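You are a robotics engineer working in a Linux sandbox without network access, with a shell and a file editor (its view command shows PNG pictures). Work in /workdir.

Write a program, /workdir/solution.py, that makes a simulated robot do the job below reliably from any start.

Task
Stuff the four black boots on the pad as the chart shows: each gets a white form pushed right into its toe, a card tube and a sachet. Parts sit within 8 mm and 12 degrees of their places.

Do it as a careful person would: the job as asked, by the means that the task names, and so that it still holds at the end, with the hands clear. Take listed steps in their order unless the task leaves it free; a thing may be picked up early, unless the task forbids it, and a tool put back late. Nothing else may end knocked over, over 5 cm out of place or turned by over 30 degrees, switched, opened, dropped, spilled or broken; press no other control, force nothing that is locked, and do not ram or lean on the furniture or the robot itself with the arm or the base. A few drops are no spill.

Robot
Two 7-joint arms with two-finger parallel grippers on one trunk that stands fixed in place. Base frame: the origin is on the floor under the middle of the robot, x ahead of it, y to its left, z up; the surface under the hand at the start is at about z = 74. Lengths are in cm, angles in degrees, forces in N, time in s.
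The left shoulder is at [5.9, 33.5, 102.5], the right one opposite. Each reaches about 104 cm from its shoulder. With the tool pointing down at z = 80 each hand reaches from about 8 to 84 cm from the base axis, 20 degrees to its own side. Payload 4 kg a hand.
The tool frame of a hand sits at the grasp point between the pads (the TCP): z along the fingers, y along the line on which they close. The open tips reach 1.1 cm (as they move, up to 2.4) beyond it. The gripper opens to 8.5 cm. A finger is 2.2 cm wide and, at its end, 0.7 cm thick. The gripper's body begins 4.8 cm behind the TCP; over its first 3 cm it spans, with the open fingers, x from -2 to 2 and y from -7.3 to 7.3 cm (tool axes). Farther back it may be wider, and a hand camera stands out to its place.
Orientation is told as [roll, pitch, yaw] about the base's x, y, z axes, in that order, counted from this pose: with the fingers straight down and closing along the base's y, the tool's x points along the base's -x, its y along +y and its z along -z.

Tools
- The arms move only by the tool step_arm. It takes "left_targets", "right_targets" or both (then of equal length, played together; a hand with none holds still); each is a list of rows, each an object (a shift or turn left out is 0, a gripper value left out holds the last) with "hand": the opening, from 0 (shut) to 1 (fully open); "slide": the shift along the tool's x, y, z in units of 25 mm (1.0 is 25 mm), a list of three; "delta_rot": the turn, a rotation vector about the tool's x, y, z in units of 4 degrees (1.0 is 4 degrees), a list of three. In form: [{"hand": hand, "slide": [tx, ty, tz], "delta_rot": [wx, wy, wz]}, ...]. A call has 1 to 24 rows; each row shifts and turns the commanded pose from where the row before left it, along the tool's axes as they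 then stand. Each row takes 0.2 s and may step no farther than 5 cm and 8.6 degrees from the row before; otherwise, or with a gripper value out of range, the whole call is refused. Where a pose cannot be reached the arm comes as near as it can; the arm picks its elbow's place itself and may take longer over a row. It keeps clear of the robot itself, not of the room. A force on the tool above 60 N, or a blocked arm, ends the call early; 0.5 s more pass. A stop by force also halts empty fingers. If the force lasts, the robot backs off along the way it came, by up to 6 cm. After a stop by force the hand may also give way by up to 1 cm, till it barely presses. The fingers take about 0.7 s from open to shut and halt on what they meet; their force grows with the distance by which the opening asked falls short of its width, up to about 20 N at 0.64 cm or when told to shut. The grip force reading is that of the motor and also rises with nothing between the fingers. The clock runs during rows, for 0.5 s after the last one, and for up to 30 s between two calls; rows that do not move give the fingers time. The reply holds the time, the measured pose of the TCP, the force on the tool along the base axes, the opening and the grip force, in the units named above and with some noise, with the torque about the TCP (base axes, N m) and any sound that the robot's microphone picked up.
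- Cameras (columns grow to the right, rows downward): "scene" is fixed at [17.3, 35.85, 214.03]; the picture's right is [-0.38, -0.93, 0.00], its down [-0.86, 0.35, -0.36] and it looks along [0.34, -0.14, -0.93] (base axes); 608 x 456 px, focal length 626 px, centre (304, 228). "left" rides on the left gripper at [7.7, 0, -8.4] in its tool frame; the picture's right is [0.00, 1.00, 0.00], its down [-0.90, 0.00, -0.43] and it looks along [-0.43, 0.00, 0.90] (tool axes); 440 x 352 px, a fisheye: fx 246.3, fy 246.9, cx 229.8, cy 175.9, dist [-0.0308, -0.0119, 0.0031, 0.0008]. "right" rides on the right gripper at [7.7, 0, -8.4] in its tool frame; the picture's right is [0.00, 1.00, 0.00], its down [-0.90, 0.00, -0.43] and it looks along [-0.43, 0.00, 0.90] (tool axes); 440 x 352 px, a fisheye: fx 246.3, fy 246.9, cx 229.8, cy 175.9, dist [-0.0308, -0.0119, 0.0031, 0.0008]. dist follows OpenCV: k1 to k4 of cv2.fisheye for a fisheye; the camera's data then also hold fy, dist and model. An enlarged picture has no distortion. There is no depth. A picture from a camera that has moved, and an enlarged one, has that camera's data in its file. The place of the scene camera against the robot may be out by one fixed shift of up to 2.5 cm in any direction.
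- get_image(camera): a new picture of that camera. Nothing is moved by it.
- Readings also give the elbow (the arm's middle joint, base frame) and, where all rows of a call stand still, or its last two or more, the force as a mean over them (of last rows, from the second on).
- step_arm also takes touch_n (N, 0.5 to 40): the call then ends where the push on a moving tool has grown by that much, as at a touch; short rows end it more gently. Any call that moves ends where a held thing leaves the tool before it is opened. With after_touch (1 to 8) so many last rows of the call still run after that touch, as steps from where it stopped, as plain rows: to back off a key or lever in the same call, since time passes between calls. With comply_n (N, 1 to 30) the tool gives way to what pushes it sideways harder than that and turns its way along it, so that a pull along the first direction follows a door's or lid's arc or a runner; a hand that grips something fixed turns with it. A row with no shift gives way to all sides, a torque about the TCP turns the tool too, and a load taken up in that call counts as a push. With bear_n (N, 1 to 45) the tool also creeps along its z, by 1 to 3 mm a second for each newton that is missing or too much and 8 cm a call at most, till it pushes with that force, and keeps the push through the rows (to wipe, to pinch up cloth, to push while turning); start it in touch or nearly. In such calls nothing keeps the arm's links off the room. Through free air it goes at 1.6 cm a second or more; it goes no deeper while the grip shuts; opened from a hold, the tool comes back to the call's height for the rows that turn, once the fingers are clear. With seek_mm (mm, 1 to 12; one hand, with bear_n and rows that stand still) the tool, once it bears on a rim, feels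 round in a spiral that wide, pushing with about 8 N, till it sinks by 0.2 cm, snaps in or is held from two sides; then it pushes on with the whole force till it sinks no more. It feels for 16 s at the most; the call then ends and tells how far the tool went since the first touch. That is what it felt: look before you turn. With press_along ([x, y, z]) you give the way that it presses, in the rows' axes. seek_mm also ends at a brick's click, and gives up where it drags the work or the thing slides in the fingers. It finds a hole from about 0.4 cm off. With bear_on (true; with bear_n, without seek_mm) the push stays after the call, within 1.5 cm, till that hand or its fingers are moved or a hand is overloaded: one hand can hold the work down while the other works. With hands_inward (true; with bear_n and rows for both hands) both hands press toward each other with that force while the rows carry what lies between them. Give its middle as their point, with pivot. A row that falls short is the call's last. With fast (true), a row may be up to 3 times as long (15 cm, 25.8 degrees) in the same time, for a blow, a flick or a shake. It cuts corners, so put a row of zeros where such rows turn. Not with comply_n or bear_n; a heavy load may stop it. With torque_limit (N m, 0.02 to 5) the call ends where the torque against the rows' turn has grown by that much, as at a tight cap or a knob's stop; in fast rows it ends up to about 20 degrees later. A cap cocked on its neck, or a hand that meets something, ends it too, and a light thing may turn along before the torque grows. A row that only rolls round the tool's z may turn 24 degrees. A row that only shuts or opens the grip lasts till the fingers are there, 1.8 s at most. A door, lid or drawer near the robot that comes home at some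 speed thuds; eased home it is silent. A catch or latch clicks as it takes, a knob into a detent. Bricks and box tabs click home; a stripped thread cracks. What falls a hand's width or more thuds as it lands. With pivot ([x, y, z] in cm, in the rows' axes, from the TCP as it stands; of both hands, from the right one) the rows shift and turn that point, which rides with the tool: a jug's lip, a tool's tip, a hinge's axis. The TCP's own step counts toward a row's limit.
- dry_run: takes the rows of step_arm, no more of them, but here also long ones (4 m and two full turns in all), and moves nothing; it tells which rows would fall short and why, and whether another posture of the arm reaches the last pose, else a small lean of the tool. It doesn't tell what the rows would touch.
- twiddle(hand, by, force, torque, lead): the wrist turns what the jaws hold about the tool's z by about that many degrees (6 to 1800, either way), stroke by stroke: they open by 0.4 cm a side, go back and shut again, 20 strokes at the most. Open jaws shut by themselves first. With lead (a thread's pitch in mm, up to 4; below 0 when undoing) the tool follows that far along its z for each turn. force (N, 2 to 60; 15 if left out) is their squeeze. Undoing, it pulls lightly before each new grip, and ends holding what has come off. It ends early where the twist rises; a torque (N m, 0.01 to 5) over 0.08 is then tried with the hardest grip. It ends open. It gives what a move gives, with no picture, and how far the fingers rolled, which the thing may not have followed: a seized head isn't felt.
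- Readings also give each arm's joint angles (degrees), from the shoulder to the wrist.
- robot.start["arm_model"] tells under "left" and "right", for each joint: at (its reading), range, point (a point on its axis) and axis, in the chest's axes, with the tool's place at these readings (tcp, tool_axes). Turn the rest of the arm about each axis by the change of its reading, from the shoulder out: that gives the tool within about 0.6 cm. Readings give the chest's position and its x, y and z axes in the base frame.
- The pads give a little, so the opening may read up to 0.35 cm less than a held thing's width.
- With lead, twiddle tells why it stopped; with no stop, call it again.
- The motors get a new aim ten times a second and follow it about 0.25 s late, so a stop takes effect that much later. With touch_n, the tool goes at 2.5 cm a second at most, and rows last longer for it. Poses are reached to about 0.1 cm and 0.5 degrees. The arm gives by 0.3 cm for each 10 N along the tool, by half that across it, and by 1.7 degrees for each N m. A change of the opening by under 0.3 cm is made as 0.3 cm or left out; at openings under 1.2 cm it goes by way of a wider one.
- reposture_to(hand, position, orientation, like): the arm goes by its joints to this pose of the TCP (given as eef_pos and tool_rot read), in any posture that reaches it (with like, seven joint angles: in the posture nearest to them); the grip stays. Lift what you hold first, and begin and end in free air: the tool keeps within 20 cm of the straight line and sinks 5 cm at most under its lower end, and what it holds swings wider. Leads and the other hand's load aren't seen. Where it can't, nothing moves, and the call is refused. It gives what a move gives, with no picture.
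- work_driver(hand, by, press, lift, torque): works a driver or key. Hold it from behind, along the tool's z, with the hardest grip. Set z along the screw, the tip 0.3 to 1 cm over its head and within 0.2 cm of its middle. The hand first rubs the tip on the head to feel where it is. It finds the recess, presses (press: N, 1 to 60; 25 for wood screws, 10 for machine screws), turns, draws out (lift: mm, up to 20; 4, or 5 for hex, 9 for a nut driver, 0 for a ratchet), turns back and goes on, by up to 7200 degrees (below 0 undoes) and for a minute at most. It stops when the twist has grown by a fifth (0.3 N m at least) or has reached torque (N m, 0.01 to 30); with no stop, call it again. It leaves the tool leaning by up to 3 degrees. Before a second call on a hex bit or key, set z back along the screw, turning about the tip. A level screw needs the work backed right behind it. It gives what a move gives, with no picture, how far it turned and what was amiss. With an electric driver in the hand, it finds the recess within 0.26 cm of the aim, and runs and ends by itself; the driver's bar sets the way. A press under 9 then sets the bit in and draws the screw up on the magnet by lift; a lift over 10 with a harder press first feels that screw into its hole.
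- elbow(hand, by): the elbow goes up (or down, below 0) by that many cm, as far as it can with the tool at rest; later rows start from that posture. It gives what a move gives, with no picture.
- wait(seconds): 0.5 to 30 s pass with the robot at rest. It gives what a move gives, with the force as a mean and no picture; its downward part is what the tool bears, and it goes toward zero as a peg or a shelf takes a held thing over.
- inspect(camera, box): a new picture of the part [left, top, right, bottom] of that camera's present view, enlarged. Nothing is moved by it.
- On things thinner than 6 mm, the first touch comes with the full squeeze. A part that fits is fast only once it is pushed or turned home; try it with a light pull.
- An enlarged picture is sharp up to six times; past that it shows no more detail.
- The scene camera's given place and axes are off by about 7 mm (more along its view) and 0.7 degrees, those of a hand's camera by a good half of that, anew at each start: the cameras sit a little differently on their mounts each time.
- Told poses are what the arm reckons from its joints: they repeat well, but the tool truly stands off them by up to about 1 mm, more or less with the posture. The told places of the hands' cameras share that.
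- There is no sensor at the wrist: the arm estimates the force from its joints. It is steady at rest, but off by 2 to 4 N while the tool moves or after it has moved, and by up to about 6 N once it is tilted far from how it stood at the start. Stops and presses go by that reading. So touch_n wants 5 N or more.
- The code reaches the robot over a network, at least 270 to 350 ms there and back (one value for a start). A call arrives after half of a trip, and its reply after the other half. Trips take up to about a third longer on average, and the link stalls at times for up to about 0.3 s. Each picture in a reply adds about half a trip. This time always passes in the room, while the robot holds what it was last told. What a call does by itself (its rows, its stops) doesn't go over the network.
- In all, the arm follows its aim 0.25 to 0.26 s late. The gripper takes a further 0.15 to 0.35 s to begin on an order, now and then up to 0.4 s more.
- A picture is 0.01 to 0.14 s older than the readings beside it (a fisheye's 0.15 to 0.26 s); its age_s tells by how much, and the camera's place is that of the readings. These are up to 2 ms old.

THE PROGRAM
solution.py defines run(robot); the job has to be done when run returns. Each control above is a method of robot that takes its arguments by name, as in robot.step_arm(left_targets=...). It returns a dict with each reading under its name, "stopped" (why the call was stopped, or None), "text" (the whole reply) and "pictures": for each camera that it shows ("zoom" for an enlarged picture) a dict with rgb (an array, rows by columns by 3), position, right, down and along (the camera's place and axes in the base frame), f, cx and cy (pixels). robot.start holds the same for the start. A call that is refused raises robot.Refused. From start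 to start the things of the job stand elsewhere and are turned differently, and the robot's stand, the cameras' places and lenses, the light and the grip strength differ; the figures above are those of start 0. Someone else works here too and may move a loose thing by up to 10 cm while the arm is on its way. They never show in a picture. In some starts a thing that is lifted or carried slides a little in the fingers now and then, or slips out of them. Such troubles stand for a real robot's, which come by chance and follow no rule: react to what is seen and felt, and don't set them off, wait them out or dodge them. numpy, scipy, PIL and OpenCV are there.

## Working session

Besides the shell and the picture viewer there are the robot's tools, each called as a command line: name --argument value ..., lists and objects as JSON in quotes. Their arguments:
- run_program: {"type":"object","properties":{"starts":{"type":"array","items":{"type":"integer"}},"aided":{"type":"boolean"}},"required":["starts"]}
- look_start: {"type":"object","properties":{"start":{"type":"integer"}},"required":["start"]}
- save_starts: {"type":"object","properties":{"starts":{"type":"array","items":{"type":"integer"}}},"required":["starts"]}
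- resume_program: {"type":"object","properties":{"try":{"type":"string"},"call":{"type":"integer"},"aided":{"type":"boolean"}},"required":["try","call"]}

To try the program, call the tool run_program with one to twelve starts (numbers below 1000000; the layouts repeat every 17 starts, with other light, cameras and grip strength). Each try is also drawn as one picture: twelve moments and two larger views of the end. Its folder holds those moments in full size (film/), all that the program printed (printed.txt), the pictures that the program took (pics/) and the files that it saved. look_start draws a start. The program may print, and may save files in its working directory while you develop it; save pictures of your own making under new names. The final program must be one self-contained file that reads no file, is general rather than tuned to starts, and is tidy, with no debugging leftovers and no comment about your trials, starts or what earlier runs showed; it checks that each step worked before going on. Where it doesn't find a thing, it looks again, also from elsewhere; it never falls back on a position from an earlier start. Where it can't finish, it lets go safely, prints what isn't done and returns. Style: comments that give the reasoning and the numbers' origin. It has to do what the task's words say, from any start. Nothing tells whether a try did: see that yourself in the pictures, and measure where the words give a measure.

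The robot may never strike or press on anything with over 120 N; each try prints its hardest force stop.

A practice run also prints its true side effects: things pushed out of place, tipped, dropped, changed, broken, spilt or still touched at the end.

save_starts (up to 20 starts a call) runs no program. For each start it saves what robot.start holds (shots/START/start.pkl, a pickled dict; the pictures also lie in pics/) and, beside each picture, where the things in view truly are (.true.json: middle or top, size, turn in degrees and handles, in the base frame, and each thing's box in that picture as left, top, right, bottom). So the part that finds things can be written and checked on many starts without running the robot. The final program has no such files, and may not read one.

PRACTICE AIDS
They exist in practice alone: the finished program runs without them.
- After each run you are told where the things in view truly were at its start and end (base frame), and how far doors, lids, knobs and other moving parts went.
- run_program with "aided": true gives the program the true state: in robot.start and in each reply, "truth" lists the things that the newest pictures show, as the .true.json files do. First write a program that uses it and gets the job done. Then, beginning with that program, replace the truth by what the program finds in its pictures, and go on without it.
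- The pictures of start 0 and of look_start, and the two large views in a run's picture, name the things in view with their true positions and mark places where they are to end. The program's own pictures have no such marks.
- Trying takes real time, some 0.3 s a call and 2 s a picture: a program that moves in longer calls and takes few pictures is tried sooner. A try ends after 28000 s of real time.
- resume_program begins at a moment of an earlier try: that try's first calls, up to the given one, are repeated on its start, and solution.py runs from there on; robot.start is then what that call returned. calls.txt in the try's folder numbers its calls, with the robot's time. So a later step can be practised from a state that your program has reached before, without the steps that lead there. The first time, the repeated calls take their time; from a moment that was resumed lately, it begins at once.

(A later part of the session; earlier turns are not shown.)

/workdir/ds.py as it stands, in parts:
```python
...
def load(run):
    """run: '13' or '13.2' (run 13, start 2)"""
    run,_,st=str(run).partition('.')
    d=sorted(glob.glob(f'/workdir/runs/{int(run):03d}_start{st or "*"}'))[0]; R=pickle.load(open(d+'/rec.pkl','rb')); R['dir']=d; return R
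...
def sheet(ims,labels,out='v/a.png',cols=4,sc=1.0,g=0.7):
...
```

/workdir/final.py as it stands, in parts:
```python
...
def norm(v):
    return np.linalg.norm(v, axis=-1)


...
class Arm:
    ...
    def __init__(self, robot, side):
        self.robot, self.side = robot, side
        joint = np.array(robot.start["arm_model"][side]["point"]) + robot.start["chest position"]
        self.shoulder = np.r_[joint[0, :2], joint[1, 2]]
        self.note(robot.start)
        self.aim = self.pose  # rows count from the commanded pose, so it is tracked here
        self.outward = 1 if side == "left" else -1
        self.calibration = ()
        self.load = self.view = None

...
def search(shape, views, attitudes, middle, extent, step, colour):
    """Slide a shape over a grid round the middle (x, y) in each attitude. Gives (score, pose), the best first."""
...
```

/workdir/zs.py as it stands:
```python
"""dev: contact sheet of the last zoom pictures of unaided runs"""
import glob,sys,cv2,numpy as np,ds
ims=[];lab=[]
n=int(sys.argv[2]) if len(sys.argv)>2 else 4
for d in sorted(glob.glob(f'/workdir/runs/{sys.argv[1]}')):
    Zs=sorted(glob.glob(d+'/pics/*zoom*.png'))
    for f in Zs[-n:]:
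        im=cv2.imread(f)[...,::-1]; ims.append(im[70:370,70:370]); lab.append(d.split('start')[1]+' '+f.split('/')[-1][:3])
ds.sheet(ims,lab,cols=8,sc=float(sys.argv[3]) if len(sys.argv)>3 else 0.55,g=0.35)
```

run_program --starts '[147,148,149,150,151,152,153,154,155,156,157,158]'

```text
start 147: the program ran to its end; ended at 800 s after 420 calls; force stops 0; side effects: none; picture: runs/083_start147/film.png
truly, at the start (base frame, cm): marked boot pad middle [55.0, 16.5, 74.2], turned -90.0 degrees; left black boot middle [54.9, 34.7, 84.2], turned 0.0 degrees; right black boot middle [54.9, 23.6, 84.2], turned 0.0 degrees; left black boot middle [54.9, 9.5, 84.2], turned 0.0 degrees; right black boot middle [54.9, -1.6, 84.2], turned 0.0 degrees; white shoe form middle [42.1, 48.4, 78.9], turned -3.0 degrees; card tube middle [54.2, -19.6, 82.0], turned -83.0 degrees; silica gel sachet middle [40.5, -16.7, 77.1], turned -101.0 degrees; white shoe form middle [41.5, 59.6, 78.9], turned -7.0 degrees; card tube middle [63.0, -21.1, 82.0], turned -173.0 degrees; silica gel sachet middle [39.1, -23.8, 77.1], turned -101.0 degrees; white shoe form middle [62.5, 47.0, 78.9], turned -4.0 degrees; card tube middle [62.8, -12.4, 82.0], turned -137.0 degrees; silica gel sachet middle [45.4, -17.7, 77.1], turned -101.0 degrees; white shoe form middle [62.7, 58.4, 78.9], turned -5.0 degrees; card tube middle [62.2, -36.2, 82.0], turned -24.0 degrees
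truly, at the end (base frame, cm): marked boot pad middle [55.0, 16.5, 74.2], turned -90.0 degrees; left black boot middle [55.0, 34.7, 84.2], turned 0.0 degrees; right black boot middle [54.9, 23.6, 84.2], turned 0.0 degrees; left black boot middle [54.9, 9.5, 84.2], turned 0.0 degrees; right black boot middle [54.9, -1.6, 84.2], turned 0.0 degrees; white shoe form middle [58.9, 23.5, 81.4], turned 1.0 degrees; card tube middle [47.0, 23.5, 85.7], turned -113.0 degrees; silica gel sachet middle [47.2, -1.8, 80.3], turned 180.0 degrees; white shoe form middle [58.9, 34.6, 81.4], turned 0.0 degrees; card tube middle [47.0, 9.6, 85.7], turned -173.0 degrees; white shoe form middle [59.1, 9.3, 81.4], turned -1.0 degrees; card tube middle [46.9, 35.0, 85.7], turned -137.0 degrees; white shoe form middle [58.8, -1.5, 81.4], turned 2.0 degrees; card tube middle [46.9, -1.7, 85.7], turned -23.0 degrees; link plate middle [40.2, 76.6, 77.2], turned 0.0 degrees; left sole middle [52.4, -60.9, 76.7], turned 0.0 degrees
Done: each boot has its form, tube and sachet.

start 148: the program ran to its end; ended at 806 s after 409 calls; force stops 0; side effects: none; picture: runs/083_start148/film.png
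truly, at the start (base frame, cm): marked boot pad middle [46.1, 12.3, 74.2], turned -90.0 degrees; left black boot middle [46.0, 30.5, 84.2], turned 0.0 degrees; right black boot middle [46.0, 19.3, 84.2], turned 0.0 degrees; left black boot middle [46.0, 5.3, 84.2], turned 0.0 degrees; right black boot middle [46.1, -5.9, 84.2], turned 0.0 degrees; white shoe form middle [37.4, 42.6, 78.9], turned 1.0 degrees; card tube middle [58.8, -21.5, 82.0], turned -115.0 degrees; silica gel sachet middle [35.0, -19.7, 77.1], turned -99.0 degrees; white shoe form middle [35.8, 54.9, 78.9], turned -16.0 degrees; card tube middle [48.9, -27.8, 82.0], turned -29.0 degrees; silica gel sachet middle [33.8, -26.8, 77.1], turned -99.0 degrees; white shoe form middle [55.4, 43.0, 78.9], turned 3.0 degrees; card tube middle [74.2, -15.1, 82.0], turned 80.0 degrees; silica gel sachet middle [39.9, -20.5, 77.1], turned -99.0 degrees; white shoe form middle [60.1, 55.6, 78.9], turned -8.0 degrees; card tube middle [55.2, -37.5, 82.0], turned -30.0 degrees
truly, at the end (base frame, cm): marked boot pad middle [46.1, 12.3, 74.2], turned -90.0 degrees; left black boot middle [46.0, 30.5, 84.2], turned 0.0 degrees; right black boot middle [46.0, 19.3, 84.2], turned 0.0 degrees; left black boot middle [46.0, 5.2, 84.2], turned 0.0 degrees; right black boot middle [46.1, -5.8, 84.2], turned 0.0 degrees; white shoe form middle [49.9, -5.8, 81.4], turned 0.0 degrees; card tube middle [38.0, 30.6, 85.7], turned -114.0 degrees; silica gel sachet middle [38.5, -6.0, 80.3], turned 179.0 degrees; card tube middle [38.0, 19.4, 85.7], turned -29.0 degrees; card tube middle [38.4, 5.2, 85.7], turned 77.0 degrees; white shoe form middle [49.8, 5.4, 81.4], turned -1.0 degrees; card tube middle [38.1,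 -5.9, 85.7], turned -24.0 degrees; left sole middle [47.4, -65.9, 76.7], turned 0.0 degrees; link plate middle [35.2, 71.6, 77.2], turned 0.0 degrees; right sole middle [47.4, -54.1, 76.7], turned 0.0 degrees; sole rest middle [47.2, -60.0, 75.1], turned -90.0 degrees
Done: each boot has its form, tube and sachet.

start 149: the program ran to its end; ended at 867 s after 438 calls; force stops 0; side effects: none; picture: runs/083_start149/film.png
truly, at the start (base frame, cm): marked boot pad middle [62.7, 20.4, 74.2], turned -96.0 degrees; left black boot middle [64.4, 38.5, 84.2], turned -6.0 degrees; right black boot middle [63.3, 27.4, 84.2], turned -6.0 degrees; left black boot middle [61.9, 13.4, 84.2], turned -6.0 degrees; right black boot middle [60.9, 2.3, 84.2], turned -6.0 degrees; white shoe form middle [51.0, 52.6, 78.9], turned 2.0 degrees; card tube middle [64.7, -13.0, 82.0], turned 173.0 degrees; silica gel sachet middle [48.4, -13.1, 77.1], turned -85.0 degrees; white shoe form middle [50.4, 61.8, 78.9], turned -2.0 degrees; card tube middle [61.6, -32.4, 82.0], turned -7.0 degrees; silica gel sachet middle [49.0, -20.3, 77.1], turned -85.0 degrees; white shoe form middle [71.7, 53.3, 78.9], turned -8.0 degrees; card tube middle [83.6, -12.8, 82.0], turned -150.0 degrees; silica gel sachet middle [53.4, -12.7, 77.1], turned -85.0 degrees; white shoe form middle [68.9, 68.4, 78.9], turned 33.0 degrees; card tube middle [78.8, -26.8, 82.0], turned 1.0 degrees
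truly, at the end (base frame, cm): marked boot pad middle [62.7, 20.4, 74.2], turned -96.0 degrees; left black boot middle [64.5, 38.5, 84.2], turned -6.0 degrees; right black boot middle [63.4, 27.5, 84.2], turned -6.0 degrees; left black boot middle [62.0, 13.5, 84.2], turned -6.0 degrees; right black boot middle [61.0, 2.4, 84.2], turned -6.0 degrees; white shoe form middle [68.5, 38.0, 81.4], turned -6.0 degrees; card tube middle [56.4, 39.5, 85.7], turned 156.0 degrees; silica gel sachet middle [53.5, 3.3, 80.3], turned 175.0 degrees; white shoe form middle [67.4, 27.0, 81.4], turned -4.0 degrees; card tube middle [55.2, 28.3, 85.7], turned -19.0 degrees; silica gel sachet middle [55.6, 28.5, 80.3], turned 176.0 degrees; white shoe form middle [65.0, 2.0, 81.4], turned -4.0 degrees; card tube middle [53.1, 3.3, 85.7], turned 174.0 degrees; silica gel sachet middle [54.1, 14.2, 80.3], turned 167.0 degrees; white shoe form middle [66.1, 13.0, 81.4], turned -8.0 degrees; card tube middle [53.8, 14.5, 85.7], turned 25.0 degrees
Done: each boot has its form, tube and sachet.

start 150: the program ran to its end; ended at 971 s after 487 calls; force stops 0; side effects: none; picture: runs/083_start150/film.png
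truly, at the start (base frame, cm): marked boot pad middle [48.7, 27.0, 74.2], turned -90.0 degrees; left black boot middle [48.6, 45.2, 84.2], turned 0.0 degrees; right black boot middle [48.6, 34.0, 84.2], turned 0.0 degrees; left black boot middle [48.7, 20.0, 84.2], turned 0.0 degrees; right black boot middle [48.7, 8.8, 84.2], turned 0.0 degrees; white shoe form middle [35.7, 57.8, 78.9], turned 0.0 degrees; card tube middle [51.5, -6.6, 82.0], turned -69.0 degrees; silica gel sachet middle [34.6, -4.1, 77.1], turned -95.0 degrees; white shoe form middle [35.9, 72.5, 78.9], turned 1.0 degrees; card tube middle [48.0, -21.9, 82.0], turned -1.0 degrees; silica gel sachet middle [34.0, -11.3, 77.1], turned -95.0 degrees; white shoe form middle [56.3, 58.3, 78.9], turned -4.0 degrees; card tube middle [78.4, 1.9, 82.0], turned 159.0 degrees; silica gel sachet middle [39.6, -4.5, 77.1], turned -95.0 degrees; white shoe form middle [62.2, 70.6, 78.9], turned 9.0 degrees; card tube middle [65.3, -4.3, 82.0], turned -170.0 degrees
truly, at the end (base frame, cm): marked boot pad middle [48.7, 27.0, 74.2], turned -90.0 degrees; left black boot middle [48.6, 45.2, 84.2], turned 0.0 degrees; right black boot middle [48.6, 34.1, 84.2], turned 0.0 degrees; left black boot middle [48.7, 20.0, 84.2], turned 0.0 degrees; right black boot middle [48.7, 8.9, 84.2], turned 0.0 degrees; white shoe form middle [52.7, 45.1, 81.4], turned -1.0 degrees; card tube middle [40.6, 45.2, 85.7], turned -77.0 degrees; silica gel sachet middle [41.1, 8.9, 80.3], turned -180.0 degrees; white shoe form middle [52.6, 34.0, 81.4], turned 1.0 degrees; card tube middle [40.3, 20.3, 85.7], turned 15.0 degrees; white shoe form middle [52.6, 20.1, 81.4], turned -1.0 degrees; card tube middle [40.7, 8.9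, 85.7], turned 130.0 degrees; white shoe form middle [52.6, 8.8, 81.4], turned 1.0 degrees; card tube middle [40.6, 34.0, 85.7], turned -156.0 degrees; left sole middle [47.4, -50.9, 76.7], turned 0.0 degrees
Trouble: the tube slipped out.
Done: each boot has its form, tube and sachet.

start 151: the program ran to its end; ended at 870 s after 439 calls; force stops 0; side effects: none; picture: runs/083_start151/film.png
truly, at the start (base frame, cm): marked boot pad middle [51.0, 22.4, 74.2], turned -89.0 degrees; left black boot middle [50.7, 40.5, 84.2], turned 1.0 degrees; right black boot middle [50.9, 29.4, 84.2], turned 1.0 degrees; left black boot middle [51.0, 15.3, 84.2], turned 1.0 degrees; right black boot middle [51.2, 4.2, 84.2], turned 1.0 degrees; white shoe form middle [43.1, 52.8, 78.9], turned 1.0 degrees; card tube middle [58.7, -12.1, 82.0], turned -122.0 degrees; silica gel sachet middle [34.2, -7.9, 77.1], turned -92.0 degrees; white shoe form middle [40.4, 62.8, 78.9], turned 1.0 degrees; card tube middle [47.8, -24.2, 82.0], turned 28.0 degrees; silica gel sachet middle [34.0, -15.1, 77.1], turned -92.0 degrees; white shoe form middle [68.0, 53.3, 78.9], turned 2.0 degrees; card tube middle [71.8, -4.6, 82.0], turned -73.0 degrees; silica gel sachet middle [39.2, -8.0, 77.1], turned -92.0 degrees; white shoe form middle [61.2, 65.5, 78.9], turned -26.0 degrees; card tube middle [65.9, -28.6, 82.0], turned 87.0 degrees
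truly, at the end (base frame, cm): marked boot pad middle [51.1, 22.4, 74.2], turned -89.0 degrees; left black boot middle [50.8, 40.5, 84.2], turned 1.0 degrees; right black boot middle [50.9, 29.4, 84.2], turned 1.0 degrees; left black boot middle [51.2, 15.4, 84.2], turned 1.0 degrees; right black boot middle [51.2, 4.2, 84.2], turned 1.0 degrees; card tube middle [42.7, 40.6, 85.7], turned -106.0 degrees; silica gel sachet middle [43.8, 4.1, 80.3], turned -179.0 degrees; card tube middle [43.4, 15.4, 85.7], turned 88.0 degrees; white shoe form middle [54.9, 15.7, 81.4], turned 0.0 degrees; card tube middle [42.9, 29.3, 85.7], turned -87.0 degrees; white shoe form middle [55.1, 4.2, 81.4], turned 2.0 degrees; card tube middle [43.5, 4.0, 85.7], turned 88.0 degrees; link plate middle [40.2, 81.6, 77.2], turned 0.0 degrees; left sole middle [52.4, -55.9, 76.7], turned 0.0 degrees; size plug middle [47.7, 81.8, 76.3], turned -90.0 degrees
Done: each boot has its form, tube and sachet.

start 152: the program ran to its end; ended at 793 s after 407 calls; force stops 0; side effects: none; picture: runs/083_start152/film.png
truly, at the start (base frame, cm): marked boot pad middle [64.7, 21.0, 74.2], turned -90.0 degrees; left black boot middle [64.6, 39.2, 84.2], turned 0.0 degrees; right black boot middle [64.6, 28.0, 84.2], turned 0.0 degrees; left black boot middle [64.6, 14.0, 84.2], turned 0.0 degrees; right black boot middle [64.6, 2.8, 84.2], turned 0.0 degrees; white shoe form middle [51.0, 51.2, 78.9], turned 1.0 degrees; card tube middle [65.9, -13.8, 82.0], turned -68.0 degrees; silica gel sachet middle [49.3, -11.7, 77.1], turned -85.0 degrees; white shoe form middle [50.9, 65.6, 78.9], turned -4.0 degrees; card tube middle [60.5, -30.2, 82.0], turned 170.0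 degrees; silica gel sachet middle [49.9, -18.8, 77.1], turned -85.0 degrees; white shoe form middle [74.1, 52.2, 78.9], turned -7.0 degrees; card tube middle [78.8, -11.1, 82.0], turned 14.0 degrees; silica gel sachet middle [54.2, -11.2, 77.1], turned -85.0 degrees; white shoe form middle [68.8, 63.2, 78.9], turned 1.0 degrees; card tube middle [87.8, -24.0, 82.0], turned 34.0 degrees
truly, at the end (base frame, cm): marked boot pad middle [64.7, 21.0, 74.2], turned -90.0 degrees; left black boot middle [64.6, 39.3, 84.2], turned -1.0 degrees; right black boot middle [64.6, 28.0, 84.2], turned 0.0 degrees; left black boot middle [64.6, 14.0, 84.2], turned 0.0 degrees; right black boot middle [64.6, 2.8, 84.2], turned 0.0 degrees; white shoe form middle [68.4, 39.2, 81.4], turned 0.0 degrees; card tube middle [56.6, 39.5, 85.7], turned -70.0 degrees; silica gel sachet middle [56.8, 3.0, 80.3], turned -179.0 degrees; white shoe form middle [68.5, 28.0, 81.4], turned 1.0 degrees; card tube middle [56.4, 14.0, 85.7], turned -161.0 degrees; white shoe form middle [68.5, 2.9, 81.4], turned 1.0 degrees; card tube middle [56.4, 27.9, 85.7], turned -2.0 degrees; white shoe form middle [68.8, 13.8, 81.4], turned -2.0 degrees; card tube middle [56.5, 2.9, 85.7], turned 5.0 degrees; link plate middle [50.2, 81.6, 77.2], turned 0.0 degrees
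Done: each boot has its form, tube and sachet.

start 153: the program ran to its end; ended at 879 s after 459 calls; force stops 0; side effects: none; picture: runs/083_start153/film.png
truly, at the start (base frame, cm): marked boot pad middle [62.2, 16.5, 74.2], turned -90.0 degrees; left black boot middle [62.1, 34.7, 84.2], turned 0.0 degrees; right black boot middle [62.1, 23.5, 84.2], turned 0.0 degrees; left black boot middle [62.1, 9.5, 84.2], turned 0.0 degrees; right black boot middle [62.1, -1.7, 84.2], turned 0.0 degrees; white shoe form middle [50.1, 48.1, 78.9], turned 3.0 degrees; card tube middle [60.7, -14.5, 82.0], turned 77.0 degrees; silica gel sachet middle [44.3, -16.7, 77.1], turned -89.0 degrees; white shoe form middle [50.6, 61.2, 78.9], turned -5.0 degrees; card tube middle [70.3, -31.4, 82.0], turned -39.0 degrees; silica gel sachet middle [44.4, -23.9, 77.1], turned -89.0 degrees; white shoe form middle [69.2, 47.6, 78.9], turned -1.0 degrees; card tube middle [71.9, -14.5, 82.0], turned 111.0 degrees; silica gel sachet middle [49.3, -16.6, 77.1], turned -89.0 degrees; white shoe form middle [79.7, 59.1, 78.9], turned 7.0 degrees; card tube middle [94.4, -15.7, 82.0], turned 95.0 degrees
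truly, at the end (base frame, cm): marked boot pad middle [62.2, 16.5, 74.2], turned -90.0 degrees; left black boot middle [62.1, 34.7, 84.2], turned 0.0 degrees; right black boot middle [62.1, 23.5, 84.2], turned 0.0 degrees; left black boot middle [62.1, 9.5, 84.2], turned 0.0 degrees; right black boot middle [62.1, -1.7, 84.2], turned 0.0 degrees; white shoe form middle [66.0, 34.6, 81.4], turned 0.0 degrees; card tube middle [54.1, 34.9, 85.7], turned 112.0 degrees; silica gel sachet middle [54.2, -1.6, 80.3], turned -180.0 degrees; white shoe form middle [66.0, 23.4, 81.4], turned 1.0 degrees; card tube middle [54.1, 9.5, 85.7], turned -11.0 degrees; silica gel sachet middle [54.5, 23.3, 80.3], turned 180.0 degrees; white shoe form middle [66.0, 9.6, 81.4], turned -1.0 degrees; card tube middle [54.1, 23.2, 85.7], turned 96.0 degrees; silica gel sachet middle [54.2, 9.4, 80.3], turned -180.0 degrees; white shoe form middle [66.1, -1.7, 81.4], turned 2.0 degrees; card tube middle [54.0, -1.7, 85.7], turned 81.0 degrees
Trouble: the tube slipped out.
Done: each boot has its form, tube and sachet.

start 154: the program ran to its end; ended at 923 s after 437 calls; force stops 0; side effects: none; picture: runs/083_start154/film.png
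truly, at the start (base frame, cm): marked boot pad middle [53.9, 26.7, 74.2], turned -91.0 degrees; left black boot middle [54.0, 44.9, 84.2], turned -1.0 degrees; right black boot middle [53.9, 33.7, 84.2], turned -1.0 degrees; left black boot middle [53.7, 19.7, 84.2], turned -1.0 degrees; right black boot middle [53.6, 8.5, 84.2], turned -1.0 degrees; white shoe form middle [41.8, 58.9, 78.9], turned -2.0 degrees; card tube middle [49.7, -7.9, 82.0], turned -117.0 degrees; silica gel sachet middle [35.8, -7.7, 77.1], turned -92.0 degrees; white shoe form middle [41.2, 73.1, 78.9], turned -20.0 degrees; card tube middle [70.1, -25.4, 82.0], turned -46.0 degrees; silica gel sachet middle [35.5, -14.9, 77.1], turned -92.0 degrees; white shoe form middle [62.5, 58.8, 78.9], turned 1.0 degrees; card tube middle [72.5, -12.2, 82.0], turned 126.0 degrees; silica gel sachet middle [40.7, -7.9, 77.1], turned -92.0 degrees; white shoe form middle [64.9, 69.7, 78.9], turned 19.0 degrees; card tube middle [61.4, -8.0, 82.0], turned -68.0 degrees
truly, at the end (base frame, cm): marked boot pad middle [53.9, 26.7, 74.2], turned -91.0 degrees; left black boot middle [54.1, 45.0, 84.2], turned -1.0 degrees; right black boot middle [53.9, 33.7, 84.2], turned -1.0 degrees; left black boot middle [53.8, 19.7, 84.2], turned -1.0 degrees; right black boot middle [53.7, 8.5, 84.2], turned -1.0 degrees; white shoe form middle [58.0, 44.9, 81.4], turned -1.0 degrees; card tube middle [46.1, 45.2, 85.7], turned -118.0 degrees; silica gel sachet middle [45.8, 8.6, 80.3], turned 180.0 degrees; white shoe form middle [57.6, 8.5, 81.4], turned 0.0 degrees; card tube middle [45.4, 8.6, 85.7], turned -45.0 degrees; white shoe form middle [57.7, 33.5, 81.4], turned 1.0 degrees; card tube middle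 [45.8, 19.9, 85.7], turned 109.0 degrees; white shoe form middle [57.6, 19.9, 81.4], turned -2.0 degrees; card tube middle [45.9, 33.7, 85.7], turned -69.0 degrees; left sole middle [52.4, -50.9, 76.7], turned 0.0 degrees; link plate middle [40.2, 86.6, 77.2], turned 0.0 degrees
Done: each boot has its form, tube and sachet.

start 155: the program ran to its end; ended at 793 s after 408 calls; force stops 0; side effects: none; picture: runs/083_start155/film.png
truly, at the start (base frame, cm): marked boot pad middle [52.2, 16.2, 74.2], turned -95.0 degrees; left black boot middle [53.5, 34.3, 84.2], turned -5.0 degrees; right black boot middle [52.6, 23.2, 84.2], turned -5.0 degrees; left black boot middle [51.5, 9.2, 84.2], turned -5.0 degrees; right black boot middle [50.7, -2.0, 84.2], turned -5.0 degrees; white shoe form middle [40.5, 48.5, 78.9], turned -7.0 degrees; card tube middle [56.0, -20.3, 82.0], turned -129.0 degrees; silica gel sachet middle [42.3, -16.2, 77.1], turned -89.0 degrees; white shoe form middle [42.0, 58.7, 78.9], turned -5.0 degrees; card tube middle [53.7, -36.7, 82.0], turned -65.0 degrees; silica gel sachet middle [42.4, -23.4, 77.1], turned -89.0 degrees; white shoe form middle [62.5, 48.4, 78.9], turned -6.0 degrees; card tube middle [66.3, -17.5, 82.0], turned -128.0 degrees; silica gel sachet middle [47.3, -16.1, 77.1], turned -89.0 degrees; white shoe form middle [65.4, 62.0, 78.9], turned 16.0 degrees; card tube middle [62.8, -29.8, 82.0], turned 161.0 degrees
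truly, at the end (base frame, cm): marked boot pad middle [52.2, 16.2, 74.2], turned -95.0 degrees; left black boot middle [53.6, 34.3, 84.2], turned -5.0 degrees; right black boot middle [52.7, 23.2, 84.2], turned -5.0 degrees; left black boot middle [51.5, 9.2, 84.2], turned -5.0 degrees; right black boot middle [50.6, -1.9, 84.2], turned -5.0 degrees; white shoe form middle [57.6, 33.9, 81.4], turned -6.0 degrees; card tube middle [45.5, 35.2, 85.7], turned -149.0 degrees; silica gel sachet middle [43.3, -1.4, 80.3], turned 175.0 degrees; white shoe form middle [56.7, 22.9, 81.4], turned -3.0 degrees; card tube middle [43.0, -1.3, 85.7], turned -71.0 degrees; white shoe form middle [54.5, -2.1, 81.4], turned -4.0 degrees; card tube middle [44.6, 23.6, 85.7], turned -148.0 degrees; white shoe form middle [55.4, 9.0, 81.4], turned -5.0 degrees; card tube middle [43.5, 9.6, 85.7], turned 158.0 degrees; link plate middle [40.2, 76.6, 77.2], turned 0.0 degrees; left sole middle [52.4, -60.9, 76.7], turned 0.0 degrees
Done: each boot has its form, tube and sachet.

start 156: the program ran to its end; ended at 820 s after 423 calls; force stops 0; side effects: none; picture: runs/083_start156/film.png
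truly, at the start (base frame, cm): marked boot pad middle [49.9, 15.7, 74.2], turned -88.0 degrees; left black boot middle [49.3, 33.8, 84.2], turned 2.0 degrees; right black boot middle [49.6, 22.7, 84.2], turned 2.0 degrees; left black boot middle [50.0, 8.6, 84.2], turned 2.0 degrees; right black boot middle [50.3, -2.5, 84.2], turned 2.0 degrees; white shoe form middle [42.0, 47.6, 78.9], turned 7.0 degrees; card tube middle [54.2, -16.6, 82.0], turned -111.0 degrees; silica gel sachet middle [39.4, -17.9, 77.1], turned -102.0 degrees; white shoe form middle [42.4, 62.3, 78.9], turned -1.0 degrees; card tube middle [63.4, -31.1, 82.0], turned -89.0 degrees; silica gel sachet middle [38.0, -25.0, 77.1], turned -102.0 degrees; white shoe form middle [65.0, 47.4, 78.9], turned -2.0 degrees; card tube middle [71.7, -10.7, 82.0], turned 166.0 degrees; silica gel sachet middle [44.3, -18.9, 77.1], turned -102.0 degrees; white shoe form middle [68.8, 60.9, 78.9], turned 4.0 degrees; card tube middle [73.7, -20.0, 82.0], turned 107.0 degrees
truly, at the end (base frame, cm): marked boot pad middle [49.9, 15.7, 74.2], turned -88.0 degrees; left black boot middle [49.3, 33.8, 84.2], turned 2.0 degrees; right black boot middle [49.7, 22.7, 84.2], turned 2.0 degrees; left black boot middle [50.1, 8.7, 84.2], turned 2.0 degrees; right black boot middle [50.3, -2.2, 84.2], turned -1.0 degrees; white shoe form middle [54.2, -2.3, 81.4], turned 0.0 degrees; card tube middle [41.4, 33.7, 85.7], turned -94.0 degrees; silica gel sachet middle [42.3, -2.0, 80.3], turned 174.0 degrees; card tube middle [42.0, -2.0, 85.7], turned -89.0 degrees; card tube middle [41.7, 22.4, 85.7], turned -163.0 degrees; white shoe form middle [54.0, 8.8, 81.4], turned 0.0 degrees; card tube middle [42.3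, 8.5, 85.7], turned 108.0 degrees; link plate middle [40.2, 76.6, 77.2], turned 0.0 degrees; left sole middle [52.4, -60.9, 76.7], turned 0.0 degrees; size plug middle [47.7, 76.8, 76.3], turned -90.0 degrees; thumb screw middle [47.7, 86.0, 77.4], turned -90.0 degrees
Done: each boot has its form, tube and sachet.

start 157: the program ran to its end; ended at 804 s after 419 calls; force stops 0; side effects: none; picture: runs/083_start157/film.png
truly, at the start (base frame, cm): marked boot pad middle [48.4, 22.3, 74.2], turned -89.0 degrees; left black boot middle [48.1, 40.4, 84.2], turned 1.0 degrees; right black boot middle [48.3, 29.3, 84.2], turned 1.0 degrees; left black boot middle [48.4, 15.2, 84.2], turned 1.0 degrees; right black boot middle [48.6, 4.1, 84.2], turned 1.0 degrees; white shoe form middle [34.6, 53.0, 78.9], turned 3.0 degrees; card tube middle [51.8, -14.0, 82.0], turned -74.0 degrees; silica gel sachet middle [29.6, -11.7, 77.1], turned -78.0 degrees; white shoe form middle [36.8, 63.8, 78.9], turned -9.0 degrees; card tube middle [54.9, -26.0, 82.0], turned 41.0 degrees; silica gel sachet middle [31.0, -18.8, 77.1], turned -78.0 degrees; white shoe form middle [55.4, 53.1, 78.9], turned -2.0 degrees; card tube middle [60.2, -8.5, 82.0], turned 77.0 degrees; silica gel sachet middle [34.4, -10.7, 77.1], turned -78.0 degrees; white shoe form middle [67.6, 63.1, 78.9], turned -1.0 degrees; card tube middle [73.5, -14.4, 82.0], turned -43.0 degrees
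truly, at the end (base frame, cm): marked boot pad middle [48.5, 22.3, 74.2], turned -89.0 degrees; left black boot middle [48.1, 40.4, 84.2], turned 1.0 degrees; right black boot middle [48.3, 29.3, 84.2], turned 1.0 degrees; left black boot middle [48.5, 15.2, 84.2], turned 1.0 degrees; right black boot middle [48.6, 4.1, 84.2], turned 1.0 degrees; white shoe form middle [52.2, 40.5, 81.4], turned -1.0 degrees; card tube middle [40.2, 29.2, 85.7], turned -73.0 degrees; silica gel sachet middle [41.0, 3.7, 80.3], turned -179.0 degrees; white shoe form middle [52.2, 29.3, 81.4], turned 2.0 degrees; card tube middle [40.5, 15.2, 85.7], turned 56.0 degrees; white shoe form middle [52.6, 15.2, 81.4], turned -2.0 degrees; card tube middle [40.2, 40.4, 85.7], turned 76.0 degrees; silica gel sachet middle [40.8, 15.1, 80.3], turned 180.0 degrees; white shoe form middle [52.6, 4.2, 81.4], turned 1.0 degrees; card tube middle [40.6, 3.6, 85.7], turned -43.0 degrees; left sole middle [47.4, -55.9, 76.7], turned 0.0 degrees
Done: each boot has its form, tube and sachet.

start 158: the program ran to its end; ended at 879 s after 443 calls; force stops 0; side effects: none; picture: runs/083_start158/film.png
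truly, at the start (base frame, cm): marked boot pad middle [57.2, 11.8, 74.2], turned -92.0 degrees; left black boot middle [57.8, 30.0, 84.2], turned -2.0 degrees; right black boot middle [57.4, 18.8, 84.2], turned -2.0 degrees; left black boot middle [56.9, 4.8, 84.2], turned -2.0 degrees; right black boot middle [56.5, -6.3, 84.2], turned -2.0 degrees; white shoe form middle [46.9, 43.0, 78.9], turned 3.0 degrees; card tube middle [80.6, -16.3, 82.0], turned -4.0 degrees; silica gel sachet middle [50.1, -19.1, 77.1], turned -90.0 degrees; white shoe form middle [46.2, 57.1, 78.9], turned 3.0 degrees; card tube middle [61.9, -38.5, 82.0], turned 13.0 degrees; silica gel sachet middle [50.2, -26.3, 77.1], turned -90.0 degrees; white shoe form middle [66.2, 44.3, 78.9], turned 0.0 degrees; card tube middle [82.4, -28.1, 82.0], turned -163.0 degrees; silica gel sachet middle [55.1, -19.0, 77.1], turned -90.0 degrees; white shoe form middle [67.5, 55.0, 78.9], turned -3.0 degrees; card tube middle [64.0, -23.1, 82.0], turned -104.0 degrees
truly, at the end (base frame, cm): marked boot pad middle [57.2, 11.8, 74.2], turned -92.0 degrees; left black boot middle [57.8, 30.0, 84.2], turned -2.0 degrees; right black boot middle [57.4, 18.8, 84.2], turned -2.0 degrees; left black boot middle [56.9, 4.8, 84.2], turned -2.0 degrees; right black boot middle [56.5, -6.2, 84.2], turned -3.0 degrees; white shoe form middle [60.3, -6.6, 81.4], turned -2.0 degrees; card tube middle [49.4, 18.9, 85.7], turned 13.0 degrees; silica gel sachet middle [48.8, -5.7, 80.3], turned -2.0 degrees; card tube middle [49.1, 5.1, 85.7], turned 11.0 degrees; card tube middle [48.4, -5.7, 85.7], turned 164.0 degrees; white shoe form middle [60.7, 4.8, 81.4], turned -2.0 degrees; card tube middle [49.5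, 30.6, 85.7], turned -106.0 degrees; link plate middle [45.2, 71.6, 77.2], turned 0.0 degrees; link pin middle [44.5, 76.6, 77.4], turned -90.0 degrees; size plug middle [52.7, 71.8, 76.3], turned -90.0 degrees; thumb screw middle [52.7, 81.0, 77.4], turned -90.0 degrees
Trouble: the tube slipped out.
Done: each boot has its form, tube and sachet.
```

```bash
cd /workdir && cp final.py fallback7.py && rm -rf src_old83 && cp -r src src_old83 && python zs.py '083*' 4 0.5 && for d in runs/083_start*; do echo -n "$(ls $d/pics | grep -c 'zoom.png') "; done; cat > fs.py <<'EOF'
"""dev: for unaided runs, the view into each boot before its tube is fetched (the form's tongue shows there)"""
import glob,sys,json,cv2,numpy as np,ds,re
from final import *
ims=[];lab=[]
for d in [d for p in sys.argv[1:] for d in sorted(glob.glob(f'/workdir/runs/{p}'))]:
    Zs=sorted(glob.glob(d+'/pics/*zoom*.png'))[-4:]; files=sorted(f for f in glob.glob(d+'/pics/*.png') if re.search('_(left|right).png',f))
    J=[json.load(open(f[:-4]+'.json')) for f in files]
    for z in Zs:
        eye=np.array(json.load(open(z[:-4]+'.json'))['position'])
        near=[f for f,j in zip(files,J) if norm(np.subtract(j['position'],eye))<3 and j['along'][2]<-0.97]
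        # the last of the views from above in which no tube (brown) shows at the middle
        pick_=None
        for f in near:
            im=cv2.imread(f)[...,::-1].astype(int); c=im[130:222,184:276]
            if ((c[...,0]-c[...,2])>30).mean()<0.05: pick_=f
        im=cv2.imread(pick_)[...,::-1]; ims.append(im[86:266,150:310]); lab.append(d.split('start')[1]+' '+pick_.split('/')[-1][:3])
ds.sheet(ims,lab,out='v/b.png',cols=8,sc=0.9,g=0.5)
EOF
python fs.py 083_start148 083_start151 083_start156 083_start158
```

```text
12 12 14 15 12 12 12 12 12 13 12 12 
```

View /workdir/v/a.png

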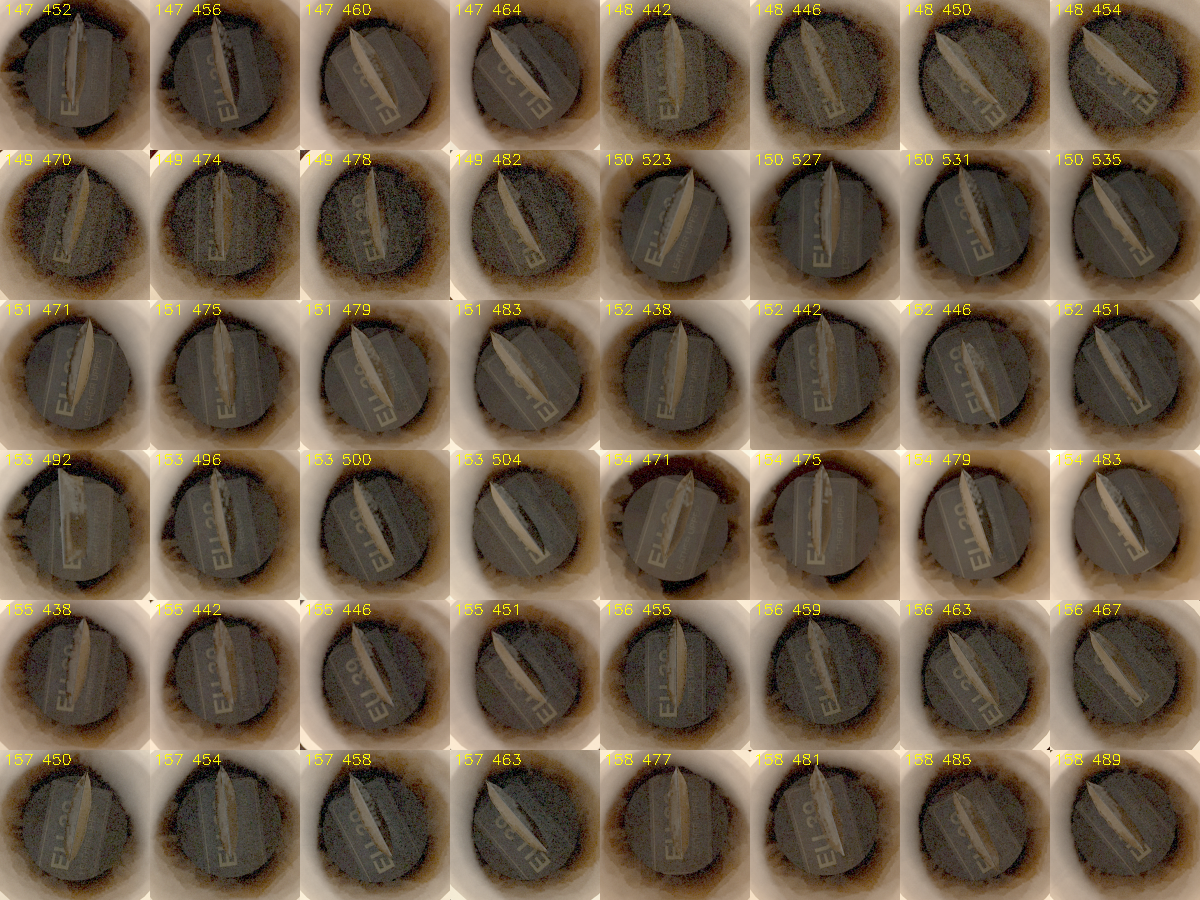

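View /workdir/v/b.png

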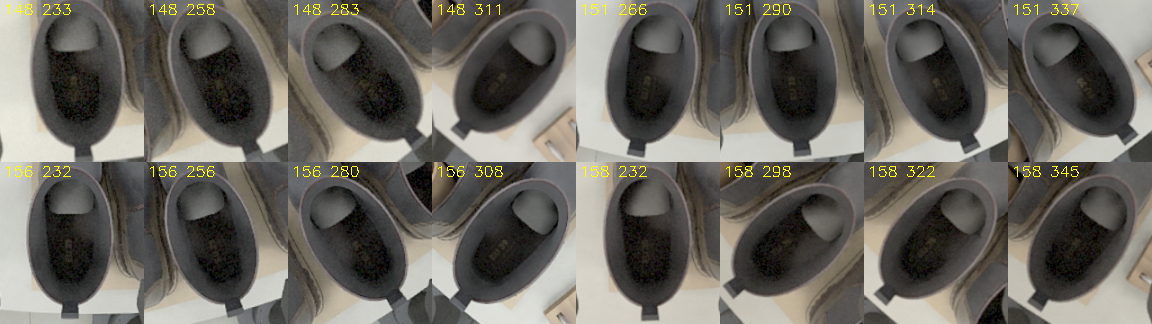

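```bash
cd /workdir; cmp solution.py fallback7.py && echo same; wc -l solution.py; ls runs | tail -5
```

```text
same
1825 solution.py
083_start154
083_start155
083_start156
083_start157
083_start158
```

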